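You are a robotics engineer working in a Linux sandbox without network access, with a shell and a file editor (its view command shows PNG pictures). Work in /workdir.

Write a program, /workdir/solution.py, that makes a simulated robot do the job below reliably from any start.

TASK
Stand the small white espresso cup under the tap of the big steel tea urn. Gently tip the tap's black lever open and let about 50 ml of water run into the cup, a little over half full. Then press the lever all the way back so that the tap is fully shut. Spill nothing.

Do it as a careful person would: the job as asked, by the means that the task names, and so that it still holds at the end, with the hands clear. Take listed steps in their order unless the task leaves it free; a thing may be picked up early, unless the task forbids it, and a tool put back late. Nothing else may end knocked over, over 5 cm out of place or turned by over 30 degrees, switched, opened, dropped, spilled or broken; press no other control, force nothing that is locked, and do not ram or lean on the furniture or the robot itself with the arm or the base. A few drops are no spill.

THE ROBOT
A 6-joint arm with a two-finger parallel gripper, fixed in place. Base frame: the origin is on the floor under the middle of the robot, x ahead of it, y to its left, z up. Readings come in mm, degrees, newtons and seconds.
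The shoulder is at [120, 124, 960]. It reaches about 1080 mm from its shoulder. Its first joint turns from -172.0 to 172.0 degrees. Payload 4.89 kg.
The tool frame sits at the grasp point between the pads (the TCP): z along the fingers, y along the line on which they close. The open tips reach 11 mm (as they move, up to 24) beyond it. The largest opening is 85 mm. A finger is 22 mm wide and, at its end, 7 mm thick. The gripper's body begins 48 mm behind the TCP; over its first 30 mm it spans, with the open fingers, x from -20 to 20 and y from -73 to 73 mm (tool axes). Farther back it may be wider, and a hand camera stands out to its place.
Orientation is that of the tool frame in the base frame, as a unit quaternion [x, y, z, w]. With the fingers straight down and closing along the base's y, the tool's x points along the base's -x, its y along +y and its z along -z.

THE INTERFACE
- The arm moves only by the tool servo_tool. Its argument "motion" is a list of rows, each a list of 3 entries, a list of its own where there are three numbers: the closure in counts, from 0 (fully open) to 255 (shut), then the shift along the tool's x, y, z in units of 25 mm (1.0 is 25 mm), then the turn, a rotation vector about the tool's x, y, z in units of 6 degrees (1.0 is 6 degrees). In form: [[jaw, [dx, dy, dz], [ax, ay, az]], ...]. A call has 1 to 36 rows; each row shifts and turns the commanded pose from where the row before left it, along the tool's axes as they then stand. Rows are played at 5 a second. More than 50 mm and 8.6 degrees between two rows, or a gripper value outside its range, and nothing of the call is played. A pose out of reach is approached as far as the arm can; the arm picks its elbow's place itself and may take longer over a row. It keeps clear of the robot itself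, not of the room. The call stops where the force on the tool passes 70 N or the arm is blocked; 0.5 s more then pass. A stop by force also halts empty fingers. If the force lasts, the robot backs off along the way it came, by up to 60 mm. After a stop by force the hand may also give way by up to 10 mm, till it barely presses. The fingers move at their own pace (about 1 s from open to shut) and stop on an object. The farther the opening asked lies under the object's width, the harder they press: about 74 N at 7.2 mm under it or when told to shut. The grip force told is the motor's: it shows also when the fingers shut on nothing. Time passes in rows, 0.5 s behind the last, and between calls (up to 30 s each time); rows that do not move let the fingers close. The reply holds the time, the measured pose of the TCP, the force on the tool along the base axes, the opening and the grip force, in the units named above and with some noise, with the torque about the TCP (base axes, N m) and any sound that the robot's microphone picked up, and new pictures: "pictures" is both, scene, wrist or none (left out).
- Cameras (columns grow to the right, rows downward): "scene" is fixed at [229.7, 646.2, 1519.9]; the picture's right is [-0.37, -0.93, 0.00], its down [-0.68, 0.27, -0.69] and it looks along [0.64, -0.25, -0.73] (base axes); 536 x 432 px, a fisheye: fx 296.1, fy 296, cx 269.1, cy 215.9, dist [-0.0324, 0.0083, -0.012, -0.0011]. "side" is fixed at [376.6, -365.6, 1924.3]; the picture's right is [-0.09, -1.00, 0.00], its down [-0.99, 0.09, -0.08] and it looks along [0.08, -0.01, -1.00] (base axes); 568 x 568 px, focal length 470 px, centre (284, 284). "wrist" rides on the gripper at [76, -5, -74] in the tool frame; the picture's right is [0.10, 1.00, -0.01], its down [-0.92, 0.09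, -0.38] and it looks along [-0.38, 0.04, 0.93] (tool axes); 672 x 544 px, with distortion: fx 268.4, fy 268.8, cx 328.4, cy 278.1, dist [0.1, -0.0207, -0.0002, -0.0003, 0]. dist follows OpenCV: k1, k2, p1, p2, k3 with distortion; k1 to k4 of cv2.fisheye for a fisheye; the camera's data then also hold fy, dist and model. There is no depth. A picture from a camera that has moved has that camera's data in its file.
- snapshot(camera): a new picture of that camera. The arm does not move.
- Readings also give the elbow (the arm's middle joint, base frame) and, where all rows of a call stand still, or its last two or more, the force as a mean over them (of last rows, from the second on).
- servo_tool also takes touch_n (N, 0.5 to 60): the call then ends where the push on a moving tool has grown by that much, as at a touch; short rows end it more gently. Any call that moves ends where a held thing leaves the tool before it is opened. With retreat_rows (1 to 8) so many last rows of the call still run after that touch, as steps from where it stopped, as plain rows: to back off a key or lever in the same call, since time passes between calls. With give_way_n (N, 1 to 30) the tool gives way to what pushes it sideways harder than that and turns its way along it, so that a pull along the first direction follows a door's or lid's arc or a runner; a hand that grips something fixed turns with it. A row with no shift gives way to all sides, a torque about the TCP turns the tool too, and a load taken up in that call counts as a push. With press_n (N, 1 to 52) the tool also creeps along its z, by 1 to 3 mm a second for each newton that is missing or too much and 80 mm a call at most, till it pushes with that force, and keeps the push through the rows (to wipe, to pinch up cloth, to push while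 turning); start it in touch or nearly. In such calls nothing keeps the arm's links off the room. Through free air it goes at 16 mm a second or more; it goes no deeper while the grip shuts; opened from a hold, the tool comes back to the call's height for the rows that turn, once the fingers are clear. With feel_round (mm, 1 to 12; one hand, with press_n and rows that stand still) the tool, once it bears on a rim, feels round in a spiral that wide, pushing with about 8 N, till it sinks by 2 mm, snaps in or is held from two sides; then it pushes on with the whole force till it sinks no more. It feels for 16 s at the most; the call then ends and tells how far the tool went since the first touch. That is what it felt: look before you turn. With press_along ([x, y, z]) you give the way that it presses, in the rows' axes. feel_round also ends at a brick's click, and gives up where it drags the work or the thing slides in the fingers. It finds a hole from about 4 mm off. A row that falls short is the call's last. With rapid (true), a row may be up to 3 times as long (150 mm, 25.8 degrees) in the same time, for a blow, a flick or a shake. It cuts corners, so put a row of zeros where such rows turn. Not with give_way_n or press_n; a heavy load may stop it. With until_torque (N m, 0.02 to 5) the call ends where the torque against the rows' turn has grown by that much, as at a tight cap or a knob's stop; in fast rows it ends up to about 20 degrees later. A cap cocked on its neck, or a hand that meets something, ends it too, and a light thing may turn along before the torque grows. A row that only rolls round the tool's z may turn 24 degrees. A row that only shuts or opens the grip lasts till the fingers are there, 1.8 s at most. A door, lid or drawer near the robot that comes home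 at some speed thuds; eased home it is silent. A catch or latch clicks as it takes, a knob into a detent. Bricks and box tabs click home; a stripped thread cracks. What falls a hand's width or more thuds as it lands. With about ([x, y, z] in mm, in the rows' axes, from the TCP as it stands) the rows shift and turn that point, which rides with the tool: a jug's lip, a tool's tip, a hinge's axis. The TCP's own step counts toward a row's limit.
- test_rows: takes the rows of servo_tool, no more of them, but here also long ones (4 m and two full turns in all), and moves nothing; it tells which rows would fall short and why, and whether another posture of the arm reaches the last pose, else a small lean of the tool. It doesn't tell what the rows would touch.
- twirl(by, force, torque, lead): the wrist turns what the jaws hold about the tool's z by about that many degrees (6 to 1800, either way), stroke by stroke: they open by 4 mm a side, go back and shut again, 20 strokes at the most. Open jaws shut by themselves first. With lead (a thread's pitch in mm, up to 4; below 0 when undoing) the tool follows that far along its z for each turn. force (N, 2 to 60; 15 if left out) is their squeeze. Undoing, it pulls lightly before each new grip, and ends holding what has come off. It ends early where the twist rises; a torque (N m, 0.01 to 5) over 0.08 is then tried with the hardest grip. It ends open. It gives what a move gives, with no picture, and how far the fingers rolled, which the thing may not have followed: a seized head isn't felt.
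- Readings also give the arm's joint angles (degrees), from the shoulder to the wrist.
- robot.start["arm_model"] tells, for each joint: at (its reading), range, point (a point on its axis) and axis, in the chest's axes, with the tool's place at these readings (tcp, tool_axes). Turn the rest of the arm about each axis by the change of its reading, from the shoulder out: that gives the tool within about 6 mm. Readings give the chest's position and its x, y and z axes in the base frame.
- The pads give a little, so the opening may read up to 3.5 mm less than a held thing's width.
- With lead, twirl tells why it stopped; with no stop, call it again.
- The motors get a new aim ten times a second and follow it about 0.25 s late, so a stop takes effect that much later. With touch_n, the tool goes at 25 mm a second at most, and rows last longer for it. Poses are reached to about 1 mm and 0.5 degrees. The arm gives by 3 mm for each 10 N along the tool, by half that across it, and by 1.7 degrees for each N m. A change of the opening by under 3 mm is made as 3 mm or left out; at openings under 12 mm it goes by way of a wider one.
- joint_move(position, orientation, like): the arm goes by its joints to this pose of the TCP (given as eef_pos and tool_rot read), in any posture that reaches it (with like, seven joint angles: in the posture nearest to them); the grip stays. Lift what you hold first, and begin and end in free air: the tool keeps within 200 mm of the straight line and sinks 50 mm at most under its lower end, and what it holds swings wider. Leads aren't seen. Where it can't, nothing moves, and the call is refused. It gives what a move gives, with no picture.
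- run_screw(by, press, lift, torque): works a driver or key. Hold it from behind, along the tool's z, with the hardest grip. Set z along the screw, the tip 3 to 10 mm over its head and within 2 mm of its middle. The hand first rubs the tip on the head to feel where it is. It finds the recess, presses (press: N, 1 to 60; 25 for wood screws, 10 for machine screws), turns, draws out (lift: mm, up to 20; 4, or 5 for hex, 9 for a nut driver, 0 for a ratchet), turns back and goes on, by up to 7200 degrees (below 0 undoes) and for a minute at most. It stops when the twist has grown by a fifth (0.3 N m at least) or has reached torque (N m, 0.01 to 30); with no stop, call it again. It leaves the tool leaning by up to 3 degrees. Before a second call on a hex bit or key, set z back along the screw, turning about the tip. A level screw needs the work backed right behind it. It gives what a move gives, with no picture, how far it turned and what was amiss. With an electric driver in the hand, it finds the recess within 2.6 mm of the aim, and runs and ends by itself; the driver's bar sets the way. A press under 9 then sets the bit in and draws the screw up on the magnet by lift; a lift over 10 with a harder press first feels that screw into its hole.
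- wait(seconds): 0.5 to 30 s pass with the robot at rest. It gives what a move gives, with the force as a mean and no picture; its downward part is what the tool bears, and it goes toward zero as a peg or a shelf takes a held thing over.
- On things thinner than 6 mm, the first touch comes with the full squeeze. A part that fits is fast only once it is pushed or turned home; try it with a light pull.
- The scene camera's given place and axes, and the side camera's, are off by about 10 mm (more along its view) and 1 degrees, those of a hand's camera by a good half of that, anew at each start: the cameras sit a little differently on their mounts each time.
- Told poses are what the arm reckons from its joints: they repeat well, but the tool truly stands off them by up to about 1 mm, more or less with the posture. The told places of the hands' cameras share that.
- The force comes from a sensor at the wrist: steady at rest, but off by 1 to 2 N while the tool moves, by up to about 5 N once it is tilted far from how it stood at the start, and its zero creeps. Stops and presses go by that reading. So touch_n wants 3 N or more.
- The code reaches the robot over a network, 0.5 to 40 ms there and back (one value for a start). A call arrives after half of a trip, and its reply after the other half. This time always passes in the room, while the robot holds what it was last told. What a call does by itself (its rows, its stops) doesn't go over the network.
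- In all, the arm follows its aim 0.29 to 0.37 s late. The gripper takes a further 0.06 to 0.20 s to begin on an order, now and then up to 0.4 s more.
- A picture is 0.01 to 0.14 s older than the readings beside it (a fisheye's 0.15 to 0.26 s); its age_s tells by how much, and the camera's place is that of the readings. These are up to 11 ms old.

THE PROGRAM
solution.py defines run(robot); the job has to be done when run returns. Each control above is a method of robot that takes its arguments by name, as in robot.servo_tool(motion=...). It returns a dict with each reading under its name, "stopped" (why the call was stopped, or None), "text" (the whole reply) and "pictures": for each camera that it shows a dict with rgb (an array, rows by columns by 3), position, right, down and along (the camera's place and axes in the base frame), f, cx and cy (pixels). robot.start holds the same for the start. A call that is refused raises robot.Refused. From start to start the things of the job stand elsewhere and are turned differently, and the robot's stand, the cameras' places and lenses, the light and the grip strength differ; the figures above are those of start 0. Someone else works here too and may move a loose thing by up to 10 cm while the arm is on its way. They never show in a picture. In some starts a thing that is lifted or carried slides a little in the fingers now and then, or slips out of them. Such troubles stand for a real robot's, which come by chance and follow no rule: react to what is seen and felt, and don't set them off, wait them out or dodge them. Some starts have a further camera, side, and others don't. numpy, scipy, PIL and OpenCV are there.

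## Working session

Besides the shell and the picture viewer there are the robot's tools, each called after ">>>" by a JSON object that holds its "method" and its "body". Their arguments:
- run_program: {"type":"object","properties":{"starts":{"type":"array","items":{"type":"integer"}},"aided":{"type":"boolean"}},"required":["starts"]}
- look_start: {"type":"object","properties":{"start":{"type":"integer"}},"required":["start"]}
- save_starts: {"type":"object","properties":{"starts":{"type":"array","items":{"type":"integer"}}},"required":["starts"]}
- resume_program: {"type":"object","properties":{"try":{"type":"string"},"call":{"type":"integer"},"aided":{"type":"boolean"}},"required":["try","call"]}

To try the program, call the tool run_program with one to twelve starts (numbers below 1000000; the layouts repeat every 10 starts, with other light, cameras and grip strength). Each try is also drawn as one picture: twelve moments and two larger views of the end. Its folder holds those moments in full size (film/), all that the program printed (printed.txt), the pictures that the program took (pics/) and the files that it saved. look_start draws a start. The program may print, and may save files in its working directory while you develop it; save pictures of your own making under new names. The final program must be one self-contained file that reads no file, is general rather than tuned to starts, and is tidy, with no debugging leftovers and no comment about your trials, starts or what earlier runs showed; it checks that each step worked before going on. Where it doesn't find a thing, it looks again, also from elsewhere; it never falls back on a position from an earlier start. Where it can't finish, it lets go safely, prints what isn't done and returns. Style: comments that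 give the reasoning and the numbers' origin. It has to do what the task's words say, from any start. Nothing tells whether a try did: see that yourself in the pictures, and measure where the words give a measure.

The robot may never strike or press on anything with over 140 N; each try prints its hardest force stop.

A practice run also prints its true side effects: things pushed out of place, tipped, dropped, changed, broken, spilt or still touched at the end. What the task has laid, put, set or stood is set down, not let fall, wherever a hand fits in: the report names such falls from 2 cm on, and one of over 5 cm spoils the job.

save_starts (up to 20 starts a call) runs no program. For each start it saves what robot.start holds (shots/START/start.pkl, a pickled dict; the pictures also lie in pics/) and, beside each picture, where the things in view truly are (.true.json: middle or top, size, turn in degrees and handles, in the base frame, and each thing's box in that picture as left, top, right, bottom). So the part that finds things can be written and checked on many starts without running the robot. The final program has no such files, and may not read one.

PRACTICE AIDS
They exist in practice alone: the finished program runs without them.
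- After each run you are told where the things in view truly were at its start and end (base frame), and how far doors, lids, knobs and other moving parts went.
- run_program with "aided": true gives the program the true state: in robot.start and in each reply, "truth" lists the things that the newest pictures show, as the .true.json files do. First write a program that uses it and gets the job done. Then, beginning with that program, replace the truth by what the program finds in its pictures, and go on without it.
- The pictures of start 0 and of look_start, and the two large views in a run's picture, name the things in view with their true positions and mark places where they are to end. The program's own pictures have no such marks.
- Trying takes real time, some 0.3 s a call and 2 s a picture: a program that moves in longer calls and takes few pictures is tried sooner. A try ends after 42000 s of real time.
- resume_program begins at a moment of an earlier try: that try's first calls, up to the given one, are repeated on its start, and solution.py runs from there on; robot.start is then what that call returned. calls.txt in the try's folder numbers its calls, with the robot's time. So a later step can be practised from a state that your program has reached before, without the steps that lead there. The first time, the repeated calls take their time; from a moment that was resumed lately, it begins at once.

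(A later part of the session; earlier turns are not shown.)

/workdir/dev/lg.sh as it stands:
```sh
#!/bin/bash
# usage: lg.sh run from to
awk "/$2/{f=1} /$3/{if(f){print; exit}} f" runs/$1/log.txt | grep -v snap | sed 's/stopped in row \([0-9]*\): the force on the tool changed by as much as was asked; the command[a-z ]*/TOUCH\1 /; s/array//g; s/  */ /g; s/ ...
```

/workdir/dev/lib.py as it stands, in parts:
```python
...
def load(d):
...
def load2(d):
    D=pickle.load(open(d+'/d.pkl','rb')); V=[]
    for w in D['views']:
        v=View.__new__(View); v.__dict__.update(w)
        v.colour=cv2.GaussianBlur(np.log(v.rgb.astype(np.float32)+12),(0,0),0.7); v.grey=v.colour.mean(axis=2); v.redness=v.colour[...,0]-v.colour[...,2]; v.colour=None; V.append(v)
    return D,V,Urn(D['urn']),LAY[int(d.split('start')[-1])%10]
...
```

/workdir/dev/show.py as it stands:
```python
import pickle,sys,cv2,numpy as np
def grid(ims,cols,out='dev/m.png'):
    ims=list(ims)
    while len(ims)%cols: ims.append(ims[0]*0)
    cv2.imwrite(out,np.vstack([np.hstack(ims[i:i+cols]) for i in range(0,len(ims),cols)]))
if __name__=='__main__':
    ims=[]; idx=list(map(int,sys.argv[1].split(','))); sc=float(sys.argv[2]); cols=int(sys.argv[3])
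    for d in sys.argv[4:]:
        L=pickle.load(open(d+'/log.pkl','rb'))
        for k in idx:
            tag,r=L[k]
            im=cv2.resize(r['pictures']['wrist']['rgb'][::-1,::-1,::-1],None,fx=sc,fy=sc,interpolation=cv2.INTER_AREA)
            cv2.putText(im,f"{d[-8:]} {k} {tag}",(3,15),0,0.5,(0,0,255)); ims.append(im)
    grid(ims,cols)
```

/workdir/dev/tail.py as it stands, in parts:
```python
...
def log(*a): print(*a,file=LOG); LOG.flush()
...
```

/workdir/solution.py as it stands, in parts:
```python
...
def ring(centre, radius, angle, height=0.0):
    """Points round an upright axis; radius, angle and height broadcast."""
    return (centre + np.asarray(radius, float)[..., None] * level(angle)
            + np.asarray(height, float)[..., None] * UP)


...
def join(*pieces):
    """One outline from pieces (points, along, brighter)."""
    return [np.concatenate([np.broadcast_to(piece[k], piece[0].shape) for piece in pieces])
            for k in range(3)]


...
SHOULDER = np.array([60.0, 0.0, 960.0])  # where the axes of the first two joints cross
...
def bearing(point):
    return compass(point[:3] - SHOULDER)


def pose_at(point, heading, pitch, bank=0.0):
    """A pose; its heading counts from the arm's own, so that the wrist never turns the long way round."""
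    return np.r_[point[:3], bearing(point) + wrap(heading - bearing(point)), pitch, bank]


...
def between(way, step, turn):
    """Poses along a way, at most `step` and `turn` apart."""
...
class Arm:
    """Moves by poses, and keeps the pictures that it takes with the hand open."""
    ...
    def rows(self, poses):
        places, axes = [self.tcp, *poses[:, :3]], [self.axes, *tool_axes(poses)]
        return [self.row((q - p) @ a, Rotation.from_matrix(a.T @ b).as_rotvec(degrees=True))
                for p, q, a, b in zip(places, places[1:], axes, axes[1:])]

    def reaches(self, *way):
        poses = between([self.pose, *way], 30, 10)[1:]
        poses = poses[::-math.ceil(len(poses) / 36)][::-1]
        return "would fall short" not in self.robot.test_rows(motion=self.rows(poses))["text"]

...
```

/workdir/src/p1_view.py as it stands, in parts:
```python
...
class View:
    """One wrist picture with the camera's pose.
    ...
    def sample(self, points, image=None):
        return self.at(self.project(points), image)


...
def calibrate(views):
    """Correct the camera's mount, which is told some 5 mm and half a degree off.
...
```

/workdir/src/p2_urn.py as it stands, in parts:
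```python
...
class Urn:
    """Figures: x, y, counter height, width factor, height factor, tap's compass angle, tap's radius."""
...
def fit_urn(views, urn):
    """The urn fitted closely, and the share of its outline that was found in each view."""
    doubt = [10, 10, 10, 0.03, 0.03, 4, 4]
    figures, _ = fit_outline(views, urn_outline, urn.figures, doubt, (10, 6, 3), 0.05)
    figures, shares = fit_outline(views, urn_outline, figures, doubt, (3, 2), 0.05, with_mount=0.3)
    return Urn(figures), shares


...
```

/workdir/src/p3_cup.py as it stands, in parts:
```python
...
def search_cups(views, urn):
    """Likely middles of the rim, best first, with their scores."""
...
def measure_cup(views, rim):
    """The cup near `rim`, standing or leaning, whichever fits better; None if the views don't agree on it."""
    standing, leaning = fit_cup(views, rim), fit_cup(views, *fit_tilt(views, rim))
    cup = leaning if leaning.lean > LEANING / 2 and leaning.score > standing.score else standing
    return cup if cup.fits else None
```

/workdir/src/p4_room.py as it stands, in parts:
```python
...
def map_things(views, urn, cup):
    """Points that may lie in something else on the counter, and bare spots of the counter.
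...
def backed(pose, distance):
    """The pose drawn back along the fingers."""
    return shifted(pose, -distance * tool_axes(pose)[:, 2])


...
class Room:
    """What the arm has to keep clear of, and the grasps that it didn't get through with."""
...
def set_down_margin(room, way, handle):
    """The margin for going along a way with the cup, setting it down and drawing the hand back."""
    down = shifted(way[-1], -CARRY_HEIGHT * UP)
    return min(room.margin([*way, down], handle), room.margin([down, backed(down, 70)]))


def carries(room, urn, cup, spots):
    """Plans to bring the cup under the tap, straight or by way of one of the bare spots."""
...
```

>>> {"method": "run_program", "body": {"starts": [45,41,42,37,39,55,40,46,51,43], "aided": true}}

```text
start 45: the program ran to its end; ended at 281 s after 130 calls; force stops 0; side effects: none; picture: runs/031_start45/film.png
truly, at the start (base frame, mm): espresso cup middle [449.0, -478.0, 946.0], turned -43.0 degrees; teapot lid middle [80.0, -654.0, 1050.0], turned 156.0 degrees; teapot middle [84.0, -656.0, 978.0], turned 156.0 degrees; teapot lid middle [86.0, -898.0, 1050.0], turned -88.0 degrees; teapot middle [86.0, -895.0, 978.0], turned -88.0 degrees
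truly, at the end (base frame, mm): espresso cup middle [537.0, -768.0, 946.0], turned -49.0 degrees
truly, parts that move: tea urn tap lever turns from 0 (shut) to 60 (open) degrees: 0 at the start, 0 to 7.4 on the way, 0.1 at the end; tea urn heat dial turns from 180 (shut) to 0 (open) degrees: 180 at the start, 180 to 180 on the way, 180 at the end; tea top drawer slides from 0 (shut) to 412 (open) mm: 0 at the start, 0 to 0 on the way, 0 at the end
Done: the cup holds about 52 ml, and the tap is shut.

start 41: the program ran to its end; ended at 386 s after 167 calls; force stops 0; side effects: none; picture: runs/031_start41/film.png
truly, at the start (base frame, mm): espresso cup middle [403.0, -411.0, 933.0], turned -138.0 degrees
truly, at the end (base frame, mm): espresso cup middle [346.0, -712.0, 933.0], turned 142.0 degrees; teapot lid middle [141.0, -644.0, 1036.0], turned 160.0 degrees; tea urn tap lever middle [367.0, -729.0, 1081.0], turned to 0.0 degrees (shut 0.0, open 60.0)
truly, parts that move: tea urn tap lever turns from 0 (shut) to 60 (open) degrees: 0 at the start, 0 to 6.8 on the way, 0 at the end; tea urn heat dial turns from 180 (shut) to 0 (open) degrees: 180 at the start, 180 to 180 on the way, 180 at the end
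Done: the cup holds about 51 ml, and the tap is shut.

start 42: the program ran to its end; ended at 285 s after 124 calls; force stops 0; side effects: none; picture: runs/031_start42/film.png
truly, at the start (base frame, mm): espresso cup middle [642.0, -544.0, 901.0], turned -51.0 degrees
truly, at the end (base frame, mm): espresso cup middle [457.0, -683.0, 901.0], turned -167.0 degrees; teapot lid middle [104.0, -549.0, 1001.0], turned 159.0 degrees
truly, parts that move: tea urn tap lever turns from 0 (shut) to 60 (open) degrees: 0 at the start, 0 to 7 on the way, -0 at the end; tea urn heat dial turns from 180 (shut) to 0 (open) degrees: 180 at the start, 180 to 180 on the way, 180 at the end; tea top drawer slides from 0 (shut) to 392 (open) mm: 0 at the start, 0 to 0 on the way, 0 at the end
Done: the cup holds about 53 ml, and the tap is shut.

start 37: the program ran to its end; ended at 300 s after 134 calls; force stops 0; side effects: none; picture: runs/031_start37/film.png
truly, at the start (base frame, mm): espresso cup middle [329.0, -484.0, 910.0], turned 69.0 degrees
truly, at the end (base frame, mm): espresso cup middle [481.0, -661.0, 910.0], turned 67.0 degrees; teapot lid middle [126.0, -545.0, 1009.0], turned -100.0 degrees
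truly, parts that move: tea urn tap lever turns from 0 (shut) to 60 (open) degrees: 0 at the start, 0 to 7.2 on the way, 0 at the end; tea urn heat dial turns from 180 (shut) to 0 (open) degrees: 180 at the start, 180 to 180 on the way, 180 at the end
Done: the cup holds about 53 ml, and the tap is shut.

start 39: the program ran to its end; ended at 705 s after 299 calls; force stops 0; side effects: espresso cup tipped; picture: runs/031_start39/film.png
truly, at the start (base frame, mm): espresso cup middle [290.0, -399.0, 924.0], turned 28.0 degrees; teapot lid middle [171.0, -556.0, 1025.0], turned -154.0 degrees; teapot middle [174.0, -554.0, 955.0], turned -154.0 degrees
truly, at the end (base frame, mm): espresso cup middle [371.0, -435.0, 916.0], turned 5.0 degrees; teapot lid middle [171.0, -556.0, 1025.0], turned -154.0 degrees; teapot middle [174.0, -554.0, 955.0], turned -154.0 degrees; tea urn tap lever middle [369.0, -714.0, 1069.0], turned to 0.0 degrees (shut 0.0, open 60.0)
truly, parts that move: tea urn tap lever turns from 0 (shut) to 60 (open) degrees: 0 at the start, 0 to 0 on the way, 0 at the end; tea urn heat dial turns from 180 (shut) to 0 (open) degrees: 180 at the start, 180 to 180 on the way, 180 at the end; vanilla syrup pump slides from 0 (shut) to 13 (open) mm: -0 at the start, -0 to -0 on the way, -0 at the end
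Not done: standing the cup under the tap and drawing the water; the arm fell short of where it had to go.

start 55: the program ran to its end; ended at 4 s after 4 calls; force stops 0; side effects: none; picture: runs/031_start55/film.png
truly, at the start (base frame, mm): espresso cup middle [449.0, -478.0, 946.0], turned -43.0 degrees; teapot lid middle [80.0, -654.0, 1050.0], turned 156.0 degrees; teapot middle [84.0, -656.0, 978.0], turned 156.0 degrees; tea bag middle [-148.0, -694.0, 925.0]
truly, at the end (base frame, mm): espresso cup middle [449.0, -478.0, 946.0], turned -43.0 degrees; teapot lid middle [80.0, -654.0, 1050.0], turned 156.0 degrees; teapot middle [84.0, -656.0, 978.0], turned 156.0 degrees; tea bag middle [-148.0, -694.0, 925.0]
Not done: standing the cup under the tap and drawing the water; the arm fell short of where it had to go.

start 40: the program ran to its end; ended at 4 s after 4 calls; force stops 0; side effects: none; picture: runs/031_start40/film.png
truly, at the start (base frame, mm): espresso cup middle [547.0, -543.0, 910.0], turned 75.0 degrees; teapot lid middle [249.0, -589.0, 1010.0], turned -154.0 degrees; tea bag middle [-59.0, -660.0, 891.0]; tea bag middle [-148.0, -663.0, 891.0]; teapot middle [252.0, -587.0, 941.0], turned -154.0 degrees; tea bag middle [-57.0, -739.0, 891.0]; tea box middle [-101.0, -740.0, 903.0], turned -178.0 degrees; tea bag middle [-145.0, -741.0, 891.0]
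truly, at the end (base frame, mm): espresso cup middle [547.0, -543.0, 910.0], turned 75.0 degrees; teapot lid middle [249.0, -589.0, 1010.0], turned -154.0 degrees; tea bag middle [-59.0, -660.0, 891.0]; tea bag middle [-148.0, -663.0, 891.0]; teapot middle [252.0, -587.0, 941.0], turned -154.0 degrees; tea bag middle [-57.0, -739.0, 891.0]; tea box middle [-101.0, -740.0, 903.0], turned -178.0 degrees; tea bag middle [-145.0, -741.0, 891.0]
Not done: standing the cup under the tap and drawing the water; the arm fell short of where it had to go.

start 46: the program ran to its end; ended at 244 s after 122 calls; force stops 0; side effects: none; picture: runs/031_start46/film.png
truly, at the start (base frame, mm): espresso cup middle [604.0, 32.0, 919.0], turned 73.0 degrees; hot chocolate machine mains switch middle [553.0, 478.0, 1301.0], turned to -0.0 degrees (shut 0.0, open 50.0); half cup button middle [565.0, 525.0, 1242.0], slid to -0.0 (shut 0.0, open 4.0); tea urn tap lever middle [718.0, 64.0, 1064.0], turned to 0.0 degrees (shut 0.0, open 60.0); hot chocolate button middle [572.0, 599.0, 1242.0], slid to -0.0 (shut 0.0, open 4.0)
truly, at the end (base frame, mm): espresso cup middle [714.0, 85.0, 919.0], turned 96.0 degrees; tea urn tap lever middle [718.0, 64.0, 1064.0], turned to 0.0 degrees (shut 0.0, open 60.0); urn lid middle [819.0, -54.0, 1298.0], turned -139.0 degrees; hot chocolate machine mains switch middle [553.0, 478.0, 1301.0], turned to -0.0 degrees (shut 0.0, open 50.0)
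truly, parts that move: hot chocolate machine mains switch turns from 0 (shut) to 50 (open) degrees: -0 at the start, -0 to -0 on the way, -0 at the end; half cup button slides from 0 (shut) to 4 (open) mm: -0 at the start, -0 to -0 on the way, -0 at the end; tea urn tap lever turns from 0 (shut) to 60 (open) degrees: 0 at the start, 0 to 6.7 on the way, 0 at the end; hot chocolate button slides from 0 (shut) to 4 (open) mm: -0 at the start, -0 to -0 on the way, -0 at the end; tea urn heat dial turns from 180 (shut) to 0 (open) degrees: 180 at the start, 180 to 180 on the way, 180 at the end
Done: the cup holds about 48 ml, and the tap is shut.

start 51: the simulator could not run this start; take another

start 43: the program ran to its end; ended at 428 s after 193 calls; force stops 0; side effects: none; picture: runs/031_start43/film.png
truly, at the start (base frame, mm): espresso cup middle [432.0, -300.0, 945.0], turned 39.0 degrees; teapot lid middle [242.0, -588.0, 1049.0], turned 156.0 degrees; tea urn tap lever middle [555.0, -605.0, 1094.0], turned to 0.0 degrees (shut 0.0, open 60.0); teapot middle [245.0, -590.0, 978.0], turned 156.0 degrees
truly, at the end (base frame, mm): espresso cup middle [555.0, -586.0, 945.0], turned 82.0 degrees; teapot lid middle [242.0, -588.0, 1049.0], turned 156.0 degrees; tea urn tap lever middle [555.0, -606.0, 1095.0], turned to 0.0 degrees (shut 0.0, open 60.0); teapot middle [245.0, -590.0, 978.0], turned 156.0 degrees
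truly, parts that move: tea urn tap lever turns from 0 (shut) to 60 (open) degrees: 0 at the start, 0 to 7.3 on the way, 0 at the end; tea urn heat dial turns from 180 (shut) to 0 (open) degrees: 180 at the start, 180 to 180 on the way, 180 at the end
Done: the cup holds about 51 ml, and the tap is shut.
```

```bash
cd /workdir; for k in 55 40; do cat runs/031_start$k/log.txt | cut -c1-250; cat runs/031_start$k/pics/000_wrist.json | cut -c1-200; echo; done; grep "==\|RAISED" runs/031_start39/log.txt | cut -c1-400
```

```text
1 snap [([449.0, -478.0, 946.0], -43.0, 0, [917.0, 974.0])]
2 1.4 18  [39.2, -473.6, 1229.2] [-0.1, 0.5, 0.3] 85.3 0.0 
find_urn RAISED Unfinished('the arm fell short of where it had to go')
== 1.4 v0 stand_clear None 
3 2.5 18  [39.1, -473.6, 1229.1] [-0.1, 0.4, 0.1] 85.3 0.2 
find_urn RAISED Unfinished('the arm fell short of where it had to go')
== 2.5 v0 stand_clear None 
4 3.5 18  [39.1, -473.6, 1229.1] [-0.3, 0.3, 0.1] 85.3 0.0 
find_urn RAISED Unfinished('the arm fell short of where it had to go')
== 3.5 v0 stand_clear None 
{"position": [-63.6, -470.2, 1302.7], "right": [0.0134, 0.9995, -0.0272], "down": [0.8867, 0.0006, 0.4623], "along": [0.4621, -0.0303, -0.8863], "f": 280.4, "cx": 333.8, "cy": 261.7, "fy": 280.3, "dis

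1 snap [([547.0, -543.0, 910.0], 75.0, 0, [883.0, 938.0])]
2 1.3 18  [-8.6, -474.1, 1219.6] [0.0, 0.1, 0.1] 85.1 0.0 
find_urn RAISED Unfinished('the arm fell short of where it had to go')
== 1.3 v0 stand_clear None 
3 2.4 18  [-8.6, -474.1, 1219.7] [0.1, 0.0, 0.0] 85.1 0.0 
find_urn RAISED Unfinished('the arm fell short of where it had to go')
== 2.4 v0 stand_clear None 
4 3.5 18  [-8.6, -474.1, 1219.7] [-0.2, 0.2, -0.1] 85.1 0.1 
find_urn RAISED Unfinished('the arm fell short of where it had to go')
== 3.5 v0 stand_clear None 
{"position": [-92.3, -476.9, 1294.7], "right": [0.0242, 0.9997, 0.0048], "down": [0.8636, -0.0233, 0.5037], "along": [0.5037, -0.008, -0.8639], "f": 244.5, "cx": 343.0, "cy": 272.0, "fy": 244.3, "dist

== 102.2 v14 inspect_urn True 
== 102.2 v14 find_urn None [ 369.4 -713.8 1042. ] 898.6 0.983 0.969
== 132.8 v17 find_cup [3] [ 274.3 -407.7  950.9] w 0.98 h 28.0 lean 0 s 1.93 off 320.5
== 158.0 v17 begin_plan plan m 4.8 c 5.8 handle 145.0 appr [ 276.6 -403.2 1027.9 -117.    80.     0. ] way [array([ 276.6, -403.2,  964.9, -117. ,   52. ,    0. ]), array([ 474.3, -563.8,  964.9,  -13.9,   52. ,    0. ]), array([ 313. , -696.6,  964.9,  -13.9,   52. ,    0. ]), array([ 361.6, -708.6,  964.9,  -13.9,   52. ,    0. ])] 
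== 158.0 v18 cup_has_stayed True 
== 161.4 v19 cup_has_stayed False 
== 166.8 v19 let_go None 
find_cup RAISED Unfinished("the espresso cup wasn't found")
stand_cup RAISED Unfinished("the espresso cup wasn't found")
== 316.5 v31 stand_clear None 
== 416.1 v14 inspect_urn True 
== 416.1 v14 find_urn None [ 369.2 -713.5 1043.9] 896.2 0.985 0.998
find_cup RAISED Unfinished("the espresso cup wasn't found")
stand_cup RAISED Unfinished("the espresso cup wasn't found")
== 631.2 v30 stand_clear None 
inspect_urn RAISED Unfinished('the arm fell short of where it had to go')
find_urn RAISED Unfinished('the arm fell short of where it had to go')
== 705.5 v8 stand_clear None 
```

```bash
cd /workdir && dev/lg.sh 031_start39 "begin_plan" "RAISED" 200 | grep -v test | head -12; grep -B1 -A3 "161.4" runs/031_start39/log.txt | cut -c1-200;  tail -12 runs/031_start39/log.txt | cut -c1-250
```

```text
== 158.0 v17 begin_plan plan m 4.8 c 5.8 handle 145.0 appr [ 276.6 -403.2 1027.9 -117. 80. 0. ] way [([ 276.6, -403.2, 964.9, -117. , 52. , 0. ]), ([ 474.3, -563.8, 964.9, -13.9, 52. , 0. ]), ([ 313. 
== 158.0 v18 cup_has_stayed True 
65 161.4 13 [277.1, -403.4, 972.3] [-0.4, -0.1, 0.4] 85.1 0.0 [([371, -435, 916], 5, 80, [867, 965]), 0]
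== 161.4 v19 cup_has_stayed False 
67 162.9 3 [277.1, -403.3, 972.3] [-0.3, -0.3, 0.5] 85.1 0.1 
68 166.8 16 [282.5, -391.9, 1041.9] [-0.3, -0.8, -0.4] 85.1 0.1 [([371, -435, 916], 5, 80, [867, 965]), 0]
== 166.8 v19 let_go None 
70 171.2 18 [322.2, -374.9, 1113.5] [-0.7, -0.5, -0.1] 85.1 0.1 [([371, -435, 916], 5, 80, [867, 965]), 0]
73 174.5 13 [263.7, -370, 1114.2] [-0.6, 0.2, 0.5] 85.1 0.1 [([371, -435, 916], 5, 80, [867, 965]), 0]
76 177.9 13 [229.6, -415.5, 1114.6] [-0.7, 0.5, 0.6] 85.1 0.0 [([371, -435, 916], 5, 80, [867, 965]), 0]
83 186.4 27 [182.5, -443, 1228.2] [-0.4, -0.3, 0] 85.1 0.1 [([371, -435, 916], 5, 80, [867, 965]), 0]
86 194.0 34 [327.3, -375, 1228.9] [-1.1, -0.2, 0.4] 85.1 0.0 [([371, -435, 916], 5, 80, [867, 965]), 0]
== 158.0 v18 cup_has_stayed True 
65 161.4 13  [277.1, -403.4, 972.3] [-0.4, -0.1, 0.4] 85.1 0.0 [([371.0, -435.0, 916.0], 5.0, 80, [867.0, 965.0]), 0.0]
66 snap [([371.0, -435.0, 916.0], 5.0, 80, [867.0, 965.0]), 0.0]
== 161.4 v19 cup_has_stayed False 
67 162.9 3  [277.1, -403.3, 972.3] [-0.3, -0.3, 0.5] 85.1 0.1 
68 166.8 16  [282.5, -391.9, 1041.9] [-0.3, -0.8, -0.4] 85.1 0.1 [([371.0, -435.0, 916.0], 5.0, 80, [867.0, 965.0]), 0.0]
== 166.8 v19 let_go None 
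--
109 254.7 36  [362.6, -542.6, 1195.2] [0.2, 0.0, 0.1] 85.1 0.0 [([371.0, -435.0, 916.0], 5.0, 80, [867.0, 965.0]), 0.0]
110 262.6 36  [258.3, -685.2, 1161.4] [-0.4, -0.1, 0.7] 85.1 0.2 [([371.0, -435.0, 916.0], 5.0, 80, [867.0, 965.0]), 0.0]
111 270.5 36  [153.8, -827.2, 1127.9] [-0.2, 0.3, 0.0] 85.1 0.0 [([371.0, -435.0, 916.0], 5.0, 80, [867.0, 965.0]), 0.0]
112 273.6 12  [122.3, -870.8, 1117.2] [-0.4, 0.1, -0.2] 85.1 0.1 [([371.0, -435.0, 916.0], 5.0, 80, [867.0, 965.0]), 0.0]
113 snap [([371.0, -435.0, 916.0], 5.0, 80, [867.0, 965.0]), 0.0]
289 snap [([371.0, -435.0, 916.0], 5.0, 80, [867.0, 965.0])]
291 658.4 36  [288.8, 171.7, 1283.9] [0.0, 0.1, 0.3] 85.1 0.0 
292 666.4 36  [264.9, -3.8, 1257.7] [0.2, -0.2, 0.3] 85.1 0.0 
293 674.2 36  [241.2, -179.1, 1230.9] [-0.3, -0.2, 0.3] 85.1 0.2 
294 682.1 36  [217.6, -355.0, 1204.6] [0.5, 0.1, 0.2] 85.1 0.0 
295 690.0 36  [193.8, -530.8, 1178.4] [-0.1, -0.2, 0.3] 85.1 0.1 
296 692.2 8  [189.2, -565.1, 1172.7] [-0.1, 0.3, 0.4] 85.1 0.1 
inspect_urn RAISED Unfinished('the arm fell short of where it had to go')
find_urn RAISED Unfinished('the arm fell short of where it had to go')
298 700.2 36  [266.3, -429.8, 1257.7] [-0.3, -0.7, 0.1] 85.1 0.1 
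299 705.5 23  [313.2, -347.6, 1309.2] [-0.2, -0.5, 0.4] 85.1 0.0 
== 705.5 v8 stand_clear None 
```

View /workdir/runs/031_start39/film.png

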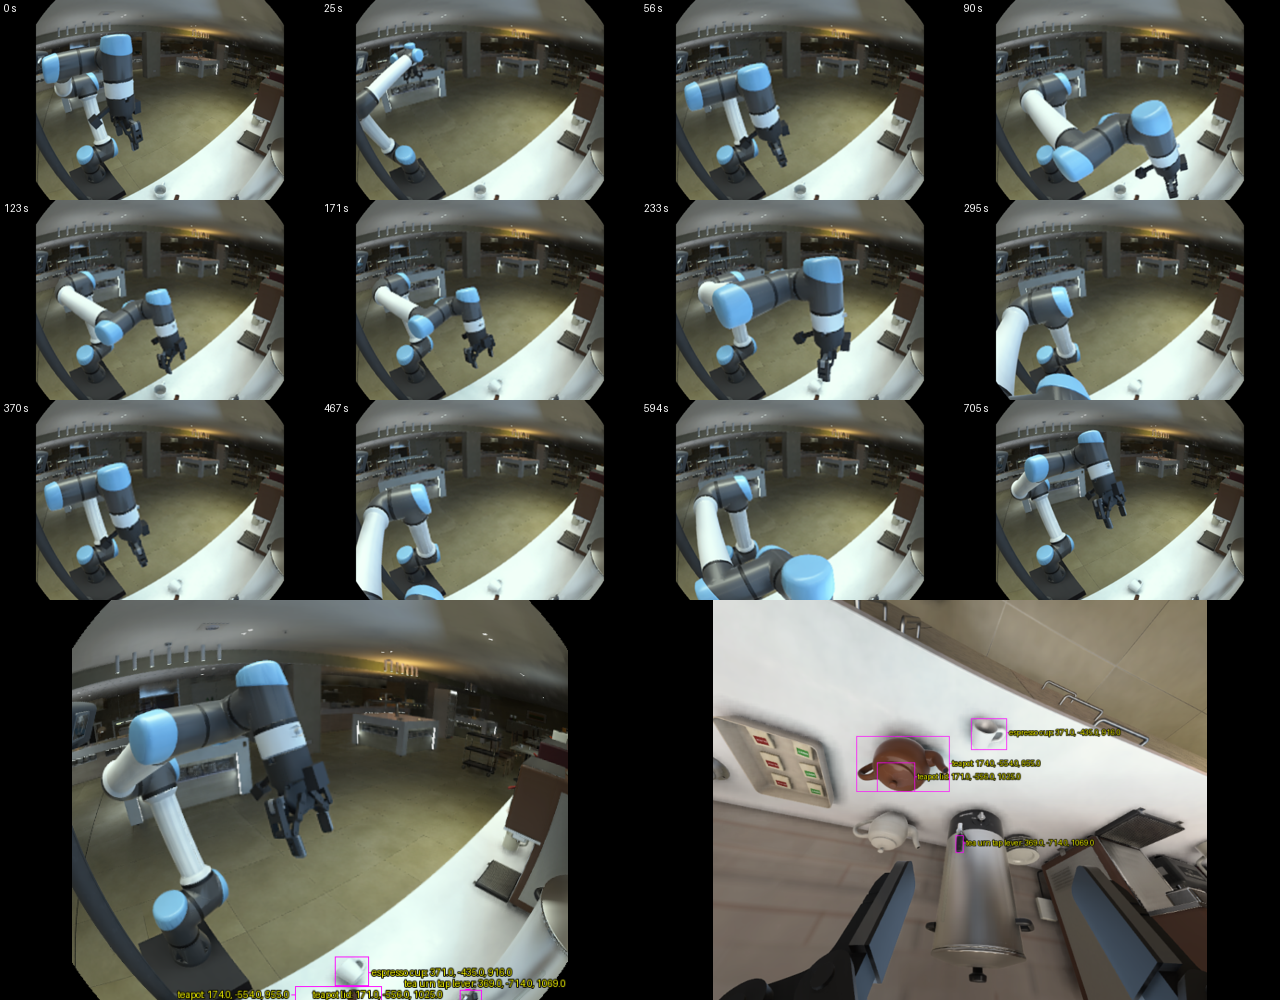

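```bash
cd /workdir && cat > dev/moves.py <<'E'
import re,glob,sys,numpy as np,ast
for d in sorted(sum([glob.glob(a) for a in sys.argv[1:]],[])):
    try: L=open(d+'/log.txt').read().split('\n')
    except: continue
    last=None; hand=None; head=None; ev=[]
    for l in L:
        m=re.search(r'appr \[([^\]]*)\]',l)
        if m: head=float(m[1].split()[3])
        h=re.search(r'(\[[-\d., ]+\]) \[[-\d., ]+\] ([\d.]+) ([\d.]+)',l)
        m=re.search(r'\[(\(\[.*?\]\))',l); ph=hand
        if h: hand=ast.literal_eval(h[1]); w=float(h[2])
        if m:
            c=ast.literal_eval(m[1])
            if last and hand:
                dv=np.array(c[0])-last[0][0]
                if w>80 and last[1]>80 and np.linalg.norm(dv)>4: ev.append(f"   MOVED {np.linalg.norm(dv[:2]):.0f} dir-head {(np.degrees(np.arctan2(dv[1],dv[0]))-(head or 0)+180)%360-180:.0f} dir-handle {(np.degrees(np.arctan2(dv[1],dv[0]))-last[0][1]+180)%360-180:.0f} dyaw {c[1]-last[0][1]:.0f} tilt {last[0][2]}->{c[2]} hand over rim {ph[2]-last[0][3][1]:.0f}->{hand[2]-last[0][3][1]:.0f} {'STOP' if 'stopped' in l else ''}")
                if w<80 and abs(c[2]-last[0][2])>1: ev.append(f"   held tilt {last[0][2]}->{c[2]} w {w} {l[8:110] if 'stopped' in l else ''}")
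                if w>80 and last[1]<80 and c[2]: ev.append(f"   released -> {c[2]}")
            last=(c,w if hand else 85)
    print(d[5:],*ev,sep='\n' if ev else '')
E
python dev/moves.py 'runs/017*' 'runs/018*' 'runs/028*' 'runs/031*'
```

```text
017_start20
017_start21
   held tilt 0->16 w 61.6 
   released -> 16
   held tilt 17->5 w 61.2 
017_start22
017_start23
   MOVED 58 dir-head -67 dir-handle 151 dyaw 0 tilt 0->16 hand over rim 76->20 
   held tilt 16->8 w 61.2 
   released -> 16
   held tilt 16->3 w 62.8 
017_start24
018_start25
018_start26
   MOVED 78 dir-head 58 dir-handle -84 dyaw -1 tilt 0->0 hand over rim 76->20 
018_start27
018_start28
018_start29
018_start32
028_start30
028_start31
028_start33
028_start34
028_start35
   held tilt 0->6 w 62.8 
   released -> 16
028_start36
028_start38
028_start48
031_start37
031_start39
   MOVED 89 dir-head 93 dir-handle -52 dyaw -23 tilt 0->80 hand over rim 76->20 
031_start40
031_start41
031_start42
031_start43
031_start45
031_start46
031_start51
   held tilt 0->16 w 61.7 
   released -> 16
   held tilt 16->4 w 60.7 
   held tilt 0->5 w 60.7 
   held tilt 0->7 w 61.2 
031_start55
```

```bash
cd /workdir; ls runs/031_start51; grep "==\|RAISED\|stopped" runs/031_start51/log.txt | grep -v stayed | cut -c1-170 | head -40; tail -5 runs/031_start51/log.txt | cut -c1-250; python - <<'E'
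import pickle,glob,numpy as np
for f in sorted(glob.glob('shots/*/start.pkl'),key=lambda f:int(f.split('/')[1])):
    s=pickle.load(open(f,'rb')); p=np.array(s['eef_pos'])
    print(f.split('/')[1],round(np.degrees(np.arctan2(p[1],p[0]-60))),round(np.hypot(p[0]-60,p[1])),round(p[2]),end=' | ')
print(s.keys())
E
```

```text
log.txt
pics
printed.txt
solution.py
== 83.2 v12 inspect_urn True 
== 83.2 v12 find_urn None [ 366.7 -728.6 1051. ] 905.0 1.010 0.987
== 114.9 v15 find_cup [3] [ 416.2 -398.2  958.6] w 1.03 h -138.0 lean 0 s 2.41 off 334.0
== 132.9 v15 begin_plan plan m 35.2 c -1.0 handle -145.0 appr [ 411.2 -398.8 1035.6    7.    80.     0. ] way [array([ 411.2, -398.8,  972.6,    7. ,   74. ,    0. ]), ar
== 142.7 v18 grip_cup True 
72 153.7 19 stopped in row 14: the force on the tool changed by as much as was asked; the commanded po [415.1, -394.4, 956.2] [-0.2, 0.4, 0.8] 61.2 34.0 [([406.0, -387.0,
== 160.0 v18 let_go None 
== 171.6 v21 find_cup [3] [ 417.2 -402.5  959.4] w 1.03 h 126.0 lean 0 s 2.55 off 329.9
== 198.5 v21 begin_plan plan m 36.1 c -1.0 handle -180.0 appr [ 414.2 -398.5 1036.4  -54.    80.     0. ] way [array([ 414.2, -398.5,  973.4,  -54. ,   74. ,    0. ]), ar
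== 208.2 v24 grip_cup True 
95 217.0 18 stopped in row 13: the force on the tool changed by as much as was asked; the commanded po [413.0, -401.9, 957.6] [-1.2, -0.6, 1.3] 61.2 36.8 [([399.0, -403.0
== 223.3 v24 let_go None 
== 236.7 v27 find_cup [3] [ 417.  -402.   958.7] w 1.03 h -174.0 lean 0 s 2.52 off 330.4
== 262.5 v27 begin_plan plan m 35.3 c -2.2 handle -180.0 appr [ 412.  -402.5 1035.7    6.    80.     0. ] way [array([ 412. , -402.5,  972.7,    6. ,   74. ,    0. ]), ar
== 272.2 v30 grip_cup True 
118 281.3 19 stopped in row 15: the force on the tool changed by as much as was asked; the commanded po [414.5, -398.9, 955.9] [0.3, 0.3, 0.6] 61.2 41.6 [([407.0, -389.0,
== 287.8 v30 let_go None 
== 299.5 v33 find_cup [3] [ 416.6 -404.2  958.8] w 1.02 h 124.0 lean 0 s 2.49 off 328.2
== 319.3 v33 begin_plan plan m 35.5 c -1.0 handle -180.0 appr [ 413.8 -400.1 1035.8  -56.    80.     0. ] way [array([ 413.8, -400.1,  972.8,  -56. ,   74. ,    0. ]), ar
== 328.9 v36 grip_cup True 
141 337.9 18 stopped in row 14: the force on the tool changed by as much as was asked; the commanded po [411.7, -404.2, 956.2] [0.1, -0.7, 0.2] 60.7 36.8 [([397.0, -406.0
== 344.2 v36 let_go None 
== 357.5 v39 find_cup [3] [ 415.5 -404.6  958.6] w 1.03 h -174.0 lean 0 s 2.52 off 327.7
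== 377.2 v39 begin_plan plan m 35.2 c -2.2 handle -180.0 appr [ 410.5 -405.1 1035.6    6.    80.     0. ] way [array([ 410.5, -405.1,  972.6,    6. ,   74. ,    0. ]), ar
== 386.7 v42 grip_cup True 
164 395.5 19 stopped in row 13: the force on the tool changed by as much as was asked; the commanded po [412.6, -401.0, 956.2] [0.1, -0.1, 0.4] 61.2 36.6 [([406.0, -391.0
== 401.6 v42 let_go None 
== 413.2 v45 find_cup [3] [ 415.4 -406.7  959.1] w 1.03 h 124.0 lean 0 s 2.50 off 325.6
== 440.5 v45 begin_plan plan m 35.7 c -1.0 handle -180.0 appr [ 412.6 -402.5 1036.1  -56.    80.     0. ] way [array([ 412.6, -402.5,  973.1,  -56. ,   74. ,    0. ]), ar
== 450.3 v48 grip_cup True 
187 459.4 19 stopped in row 14: the force on the tool changed by as much as was asked; the commanded po [411.0, -406.7, 956.4] [0.1, -0.2, -0.3] 61.2 37.1 [([397.0, -408.
== 465.9 v48 let_go None 
== 479.2 v51 find_cup [3] [ 414.9 -406.5  959. ] w 1.03 h -176.0 lean 0 s 2.47 off 325.6
== 501.1 v51 begin_plan plan m 35.6 c -2.2 handle -180.0 appr [ 409.9 -406.9 1036.     4.    80.     0. ] way [array([ 409.9, -406.9,  973. ,    4. ,   74. ,    0. ]), ar
== 510.8 v54 grip_cup True 
210 519.7 19 stopped in row 14: the force on the tool changed by as much as was asked; the commanded po [411.9, -402.8, 957.1] [0.8, -0.7, -0.1] 61.2 37.1 [([405.0, -393.
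== 525.8 v54 let_go None 
== 537.4 v57 find_cup [3] [ 414.  -408.6  959.1] w 1.02 h 122.0 lean 0 s 2.50 off 323.4
== 556.6 v57 begin_plan plan m 35.8 c -1.1 handle -180.0 appr [ 411.4 -404.4 1036.1  -58.    80.     0. ] way [array([ 411.4, -404.4,  973.1,  -58. ,   74. ,    0. ]), ar
== 566.1 v60 grip_cup True 
647 1613.4 13  [380.4, -456.9, 1109.8] [-0.8, -0.1, -1.2] 85.2 0.1 [([413.0, -418.0, 933.0], 116.0, 0, [905.0, 961.0]), 0.0]
648 snap [([413.0, -418.0, 933.0], 116.0, 0, [905.0, 961.0]), 0.0]
== 1613.4 v23 find_cup [3] [ 421.3 -436.1  961.3] w 1.02 h 116.0 lean 0 s 2.45 off 297.7
651 1639.0 19  [419.1, -431.4, 1038.4] [-1.0, -0.1, -0.1] 85.2 0.1 [([413.0, -418.0, 933.0], 116.0, 0, [905.0, 961.0]), 0.0]
== 1639.0 v23 begin_plan plan m 35.0 c -1.3 handle -180.0 appr [ 419.1 -431.6 1038.3  -64.    80.    -0. ] way [array([ 419.1, -431.6,  975.3,  -64. ,   74. ,   -0. ]), array([ 416.3, -435.7,  975.3,   -4. ,   74. ,    0. ])] 
0 -7 415 1274 | 1 -95 475 1216 | 2 -58 436 1277 | 3 -80 471 1229 | 4 -49 437 1270 | 5 -100 568 1229 | 6 -25 333 1303 | 7 -78 458 1239 | 8 -43 443 1295 | 9 -93 546 1262 | 10 -51 434 1294 | 11 -43 431 1286 | 12 -97 478 1209 | 13 -32 336 1311 | 14 -85 500 1251 | 15 -25 449 1251 | 16 -9 329 1318 | 17 -66 486 1187 | 18 -23 332 1290 | 19 -78 459 1232 | 100 -17 330 1302 | 101 -75 492 1216 | 102 -13 330 1293 | 103 -65 445 1266 | 104 -13 416 1281 | 105 -75 455 1229 | 106 -7 435 1276 | 107 -95 496 1187 | 108 2 400 1249 | 109 -30 410 1279 | 54320 -36 338 1301 | 54321 18 476 1229 | 54322 -90 486 1180 | 54323 -55 351 1354 | 54324 -9 376 1249 | 54325 -61 356 1280 | 54326 17 417 1274 | 54327 -28 334 1294 | 54328 -83 463 1189 | 54329 -69 450 1256 | dict_keys(['stopped', 'text', 't', 'eef_pos', 'tool_rot', 'ft_force', 'torque', 'width', 'gripper_force', 'joint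 angles', 'elbow', 'chest position', 'chest axes', 'pictures', 'arm_model'])
```

```bash
cd /workdir; cat >> dev/lib.py <<'E'

def replay(d,n):
    import json
    fix=np.zeros(6); V=[]
    for f in sorted(glob.glob(d+'/pics/*_wrist.json'),key=lambda f:int(f.split('/')[-1].split('_')[0])):
        p=json.load(open(f)); p['rgb']=cv2.imread(f[:-4]+'png')[:,:,::-1].copy()
        if V and np.linalg.norm(V[-1].told_place-p['position'])<1: continue
        V.append(View(p,fix,V[0].hand if V else None))
        if len(V)>n: break
    return V
def showmap(room,things,u,cup,poses=(),views=None):
    im=np.full((700,700,3),255,np.uint8); c=(u.under_tap+cup.rim)/2
    if views is not None:
        y,x=np.mgrid[0:700,0:700]; P=np.stack([c[0]+x-350.,c[1]-y+350.,u.counter+0*x],-1)
        g=np.nanmedian([v.sample(P) for v in views],axis=0); im[:]=np.nan_to_num(np.exp(g)-12).clip(0,255)[...,None]
    f=lambda p:(int(p[0]-c[0]+350),int(c[1]-p[1]+350))
    for p in things[np.argsort(things[:,2])]:
        h=(p[2]-u.counter)/150; cv2.circle(im,f(p),3,(int(255*(1-h)),int(200*(1-abs(2*h-1))),int(255*h)),-1)
    cv2.circle(im,f(u.foot),113,(0,0,0)); cv2.circle(im,f(u.under_tap),12,(0,0,0)); cv2.circle(im,f(cup.rim),30,(0,150,0))
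    for p in poses: cv2.line(im,f(p),f(backed(p,242)),(255,0,255),2)
    return im
E
cat > dev/t36.py <<'E'
from lib import *
d='runs/031_start51'
V=replay(d,15); first=V[0]; V=V[1:]
D=pickle.load(open('runs/031_start41/d.pkl','rb')); cam=D['camera']; first.hand[:]=ndimage.binary_dilation(D['views'][0]['hand'],iterations=10)
calibrate(V[:12]); print(V[0].fix)
u,sh=fit_urn(V[6:12],Urn(D['urn'])); print(u.pivot,sh)
cup=measure_cup(V[12:],search_cups(V[12:],u)[0][1]); print(cup)
ims=[]
for V,u,cup in ((V,u,cup),(load2('runs/031_start41')[1][:15],Urn(D['urn']),cup)):
    things,spots=map_things(V,u,cup); room=Room(u,cam,things)
    for h in (-138,126):
        cup.handle=h; P=carries(room,u,cup,spots)
        for p in P[:3]: print('carry',round(p.margin,1),round(set_down_margin(room,p.way[-2:],p.handle),1),round(p.cost,1),p.handle,len(p.way),p.way[-1])
    ims.append(showmap(room,things,u,cup,P[0].way,V))
    pickle.dump((u.figures,cam,things,spots,vars(cup)),open(f'dev/cache/map51_{len(ims)}.pkl','wb'))
grid(ims,2)
E
timeout 500 python dev/t36.py
```

```text
[ 3.71 -0.99  6.68 -0.42  0.36 -0.54]
[ 366.77 -728.1  1051.44] [0.   0.   0.48 0.78 0.84 0.77]
namespace(rim=array([ 416.38, -398.09,  959.1 ]), wide=np.float64(1.0266666666666668), handle=np.float64(-138.0), toward=0, lean=0, score=np.float64(2.4206503804874733), fits=np.True_)
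carry -1.7 -1.7 5.6 -145.0 3 [ 360.44 -716.98  973.1   -92.91   57.      0.  ]
carry -1.7 -1.7 5.7 -156.0 3 [ 360.44 -716.98  973.1   -92.91   57.      0.  ]
carry -1.7 -1.7 5.9 -168.0 3 [ 360.44 -716.98  973.1   -92.91   57.      0.  ]
carry -1.7 -1.7 2.9 -180.0 3 [ 360.44 -716.98  973.1   -92.91   57.      0.  ]
carry -1.7 -1.7 3.4 168.0 3 [ 360.44 -716.98  973.1   -92.91   57.      0.  ]
carry -1.7 -1.7 3.5 -168.0 3 [ 360.44 -716.98  973.1   -92.91   57.      0.  ]
carry -18.9 -1.3 4.4 -145.0 3 [ 356.99 -719.06  973.1   -62.92   57.      0.  ]
carry -18.9 -1.3 4.5 -156.0 3 [ 356.99 -719.06  973.1   -62.92   57.      0.  ]
carry -18.9 -1.3 4.7 -168.0 3 [ 356.99 -719.06  973.1   -62.92   57.      0.  ]
carry -0.3 -0.3 4.9 -156.0 4 [ 358.65 -718.55  973.1   -82.92   57.      0.  ]
carry -0.7 -0.7 4.5 -156.0 4 [ 357.8  -718.73  973.1   -72.92   57.      0.  ]
carry -1.3 -1.3 4.1 -156.0 4 [ 356.99 -719.06  973.1   -62.92   57.      0.  ]/workdir/dev/lib.py:68: RuntimeWarning: All-NaN slice encountered
  g=np.nanmedian([v.sample(P) for v in views],axis=0); im[:]=np.nan_to_num(np.exp(g)-12).clip(0,255)[...,None]
```

View /workdir/dev/m.png

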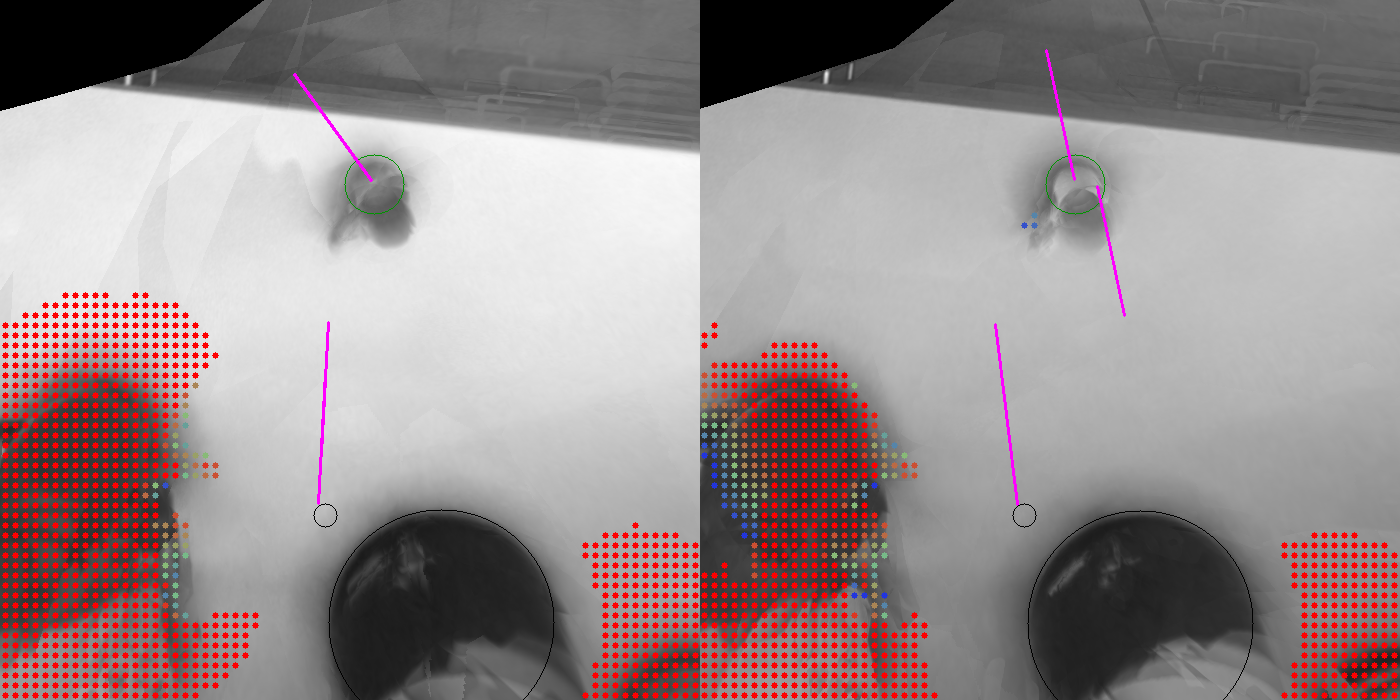

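```bash
cd /workdir && cat src/p*.py > solution.py && cat >> solution.py <<'E'
def run(robot):
    arm=Arm(robot); start=arm.pose; out=[]
    turn, radius = bearing(start), np.linalg.norm((start[:3] - SHOULDER)[:2])
    f=open('log.txt','w'); print(start.round(),turn,radius,robot.start['joint angles'],robot.start['pictures']['scene']['position'],file=f)
    for dr,dz,dh in itertools.product((0,-40,40),(0,-40,40),(0,-15,15)):
        way=[pose_at(ring(SHOULDER, radius+dr, b, start[2]+dz - SHOULDER[2]), start[3]+dh,*start[4:]) for b in np.linspace(turn,-54,5)]
        out.append('+' if arm.reaches(*way) else '.')
        if (dr,dz,dh)==(0,0,0): print(robot.test_rows(motion=arm.rows(between([start,*way],25,6)[1:]))['text'],file=f)
    print(' '.join(''.join(out[i:i+3]) for i in range(0,27,3)),file=f); f.close()
E
```

```text
(no output)
```

>>> {"method": "run_program", "body": {"starts": [55,40,12,107,1,5], "aided": true}}

```text
start 55: the program ran to its end; ended at 1 s after 29 calls; force stops 0; side effects: none; picture: runs/032_start55/film.png
truly, at the start (base frame, mm): espresso cup middle [449.0, -478.0, 946.0], turned -43.0 degrees; teapot lid middle [80.0, -654.0, 1050.0], turned 156.0 degrees; teapot middle [84.0, -656.0, 978.0], turned 156.0 degrees; tea bag middle [-148.0, -694.0, 925.0]
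truly, at the end (base frame, mm): espresso cup middle [449.0, -478.0, 946.0], turned -43.0 degrees; teapot lid middle [80.0, -654.0, 1050.0], turned 156.0 degrees; teapot middle [84.0, -656.0, 978.0], turned 156.0 degrees; tea bag middle [-148.0, -694.0, 925.0]

start 40: the program ran to its end; ended at 1 s after 29 calls; force stops 0; side effects: none; picture: runs/032_start40/film.png
truly, at the start (base frame, mm): espresso cup middle [547.0, -543.0, 910.0], turned 75.0 degrees; teapot lid middle [249.0, -589.0, 1010.0], turned -154.0 degrees; tea bag middle [-59.0, -660.0, 891.0]; tea bag middle [-148.0, -663.0, 891.0]; teapot middle [252.0, -587.0, 941.0], turned -154.0 degrees; tea bag middle [-57.0, -739.0, 891.0]; tea box middle [-101.0, -740.0, 903.0], turned -178.0 degrees; tea bag middle [-145.0, -741.0, 891.0]
truly, at the end (base frame, mm): espresso cup middle [547.0, -543.0, 910.0], turned 75.0 degrees; teapot lid middle [249.0, -589.0, 1010.0], turned -154.0 degrees; tea bag middle [-59.0, -660.0, 891.0]; tea bag middle [-148.0, -663.0, 891.0]; teapot middle [252.0, -587.0, 941.0], turned -154.0 degrees; tea bag middle [-57.0, -739.0, 891.0]; tea box middle [-101.0, -740.0, 903.0], turned -178.0 degrees; tea bag middle [-145.0, -741.0, 891.0]

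start 12: the program ran to its end; ended at 2 s after 29 calls; force stops 0; side effects: none; picture: runs/032_start12/film.png
truly, at the start (base frame, mm): espresso cup middle [642.0, -544.0, 901.0], turned -51.0 degrees; teapot lid middle [104.0, -549.0, 1001.0], turned 159.0 degrees; teapot middle [107.0, -550.0, 932.0], turned 159.0 degrees; tea bag middle [-119.0, -601.0, 882.0]; tea bag middle [-207.0, -592.0, 882.0]; tea bag middle [-127.0, -679.0, 882.0]; tea box middle [-171.0, -674.0, 894.0], turned 174.0 degrees; tea bag middle [-215.0, -670.0, 882.0]; teapot lid middle [13.0, -858.0, 1001.0], turned -159.0 degrees
truly, at the end (base frame, mm): espresso cup middle [642.0, -544.0, 901.0], turned -51.0 degrees; teapot lid middle [104.0, -549.0, 1001.0], turned 159.0 degrees; teapot middle [107.0, -550.0, 932.0], turned 159.0 degrees; tea bag middle [-119.0, -601.0, 882.0]; tea bag middle [-207.0, -592.0, 882.0]; tea bag middle [-127.0, -679.0, 882.0]; tea box middle [-171.0, -674.0, 894.0], turned 174.0 degrees; tea bag middle [-215.0, -670.0, 882.0]; teapot lid middle [13.0, -858.0, 1001.0], turned -159.0 degrees

start 107: the program ran to its end; ended at 1 s after 29 calls; force stops 0; side effects: none; picture: runs/032_start107/film.png
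truly, at the start (base frame, mm): espresso cup middle [329.0, -484.0, 910.0], turned 69.0 degrees; teapot lid middle [126.0, -545.0, 1009.0], turned -100.0 degrees; teapot middle [126.0, -542.0, 941.0], turned -100.0 degrees; tea bag middle [-131.0, -602.0, 891.0]; tea bag middle [-139.0, -680.0, 891.0]; tea bag middle [-219.0, -594.0, 891.0]; tea box middle [-182.0, -676.0, 902.0], turned 175.0 degrees; tea bag middle [-226.0, -672.0, 891.0]; tea bag middle [-146.0, -758.0, 891.0]
truly, at the end (base frame, mm): espresso cup middle [329.0, -484.0, 910.0], turned 69.0 degrees; teapot lid middle [126.0, -545.0, 1009.0], turned -100.0 degrees; teapot middle [126.0, -542.0, 941.0], turned -100.0 degrees; tea bag middle [-131.0, -602.0, 891.0]; tea bag middle [-139.0, -680.0, 891.0]; tea bag middle [-219.0, -594.0, 891.0]; tea box middle [-182.0, -676.0, 902.0], turned 175.0 degrees; tea bag middle [-226.0, -672.0, 891.0]; tea bag middle [-146.0, -758.0, 891.0]

start 1: the program ran to its end; ended at 0 s after 29 calls; force stops 0; side effects: none; picture: runs/032_start1/film.png
truly, at the start (base frame, mm): espresso cup middle [403.0, -411.0, 933.0], turned -138.0 degrees; teapot lid middle [141.0, -644.0, 1036.0], turned 160.0 degrees; teapot middle [144.0, -645.0, 965.0], turned 160.0 degrees; tea bag middle [-97.0, -621.0, 913.0]; tea bag middle [-188.0, -611.0, 913.0]; tea bag middle [-106.0, -702.0, 913.0]; tea box middle [-151.0, -696.0, 925.0], turned 174.0 degrees; tea bag middle [-197.0, -691.0, 913.0]; teapot lid middle [156.0, -842.0, 1036.0], turned -122.0 degrees
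truly, at the end (base frame, mm): espresso cup middle [403.0, -411.0, 933.0], turned -138.0 degrees; teapot lid middle [141.0, -644.0, 1036.0], turned 160.0 degrees; teapot middle [144.0, -645.0, 965.0], turned 160.0 degrees; tea bag middle [-97.0, -621.0, 913.0]; tea bag middle [-188.0, -611.0, 913.0]; tea bag middle [-106.0, -702.0, 913.0]; tea box middle [-151.0, -696.0, 925.0], turned 174.0 degrees; tea bag middle [-197.0, -691.0, 913.0]; teapot lid middle [156.0, -842.0, 1036.0], turned -122.0 degrees

start 5: the program ran to its end; ended at 1 s after 29 calls; force stops 0; side effects: none; picture: runs/032_start5/film.png
truly, at the start (base frame, mm): espresso cup middle [449.0, -478.0, 946.0], turned -43.0 degrees; teapot lid middle [80.0, -654.0, 1050.0], turned 156.0 degrees; teapot middle [84.0, -656.0, 978.0], turned 156.0 degrees; tea bag middle [-148.0, -694.0, 925.0]; tea bag middle [-241.0, -690.0, 925.0]; tea bag middle [-152.0, -777.0, 925.0]; tea box middle [-198.0, -774.0, 938.0], turned 177.0 degrees; teapot lid middle [86.0, -898.0, 1050.0], turned -88.0 degrees; tea bag middle [-244.0, -772.0, 925.0]; teapot middle [86.0, -895.0, 978.0], turned -88.0 degrees; tea bag middle [-155.0, -859.0, 925.0]
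truly, at the end (base frame, mm): espresso cup middle [449.0, -478.0, 946.0], turned -43.0 degrees; teapot lid middle [80.0, -654.0, 1050.0], turned 156.0 degrees; teapot middle [84.0, -656.0, 978.0], turned 156.0 degrees; tea bag middle [-148.0, -694.0, 925.0]; tea bag middle [-241.0, -690.0, 925.0]; tea bag middle [-152.0, -777.0, 925.0]; tea box middle [-198.0, -774.0, 938.0], turned 177.0 degrees; teapot lid middle [86.0, -898.0, 1050.0], turned -88.0 degrees; tea bag middle [-244.0, -772.0, 925.0]; teapot middle [86.0, -895.0, 978.0], turned -88.0 degrees; tea bag middle [-155.0, -859.0, 925.0]
```

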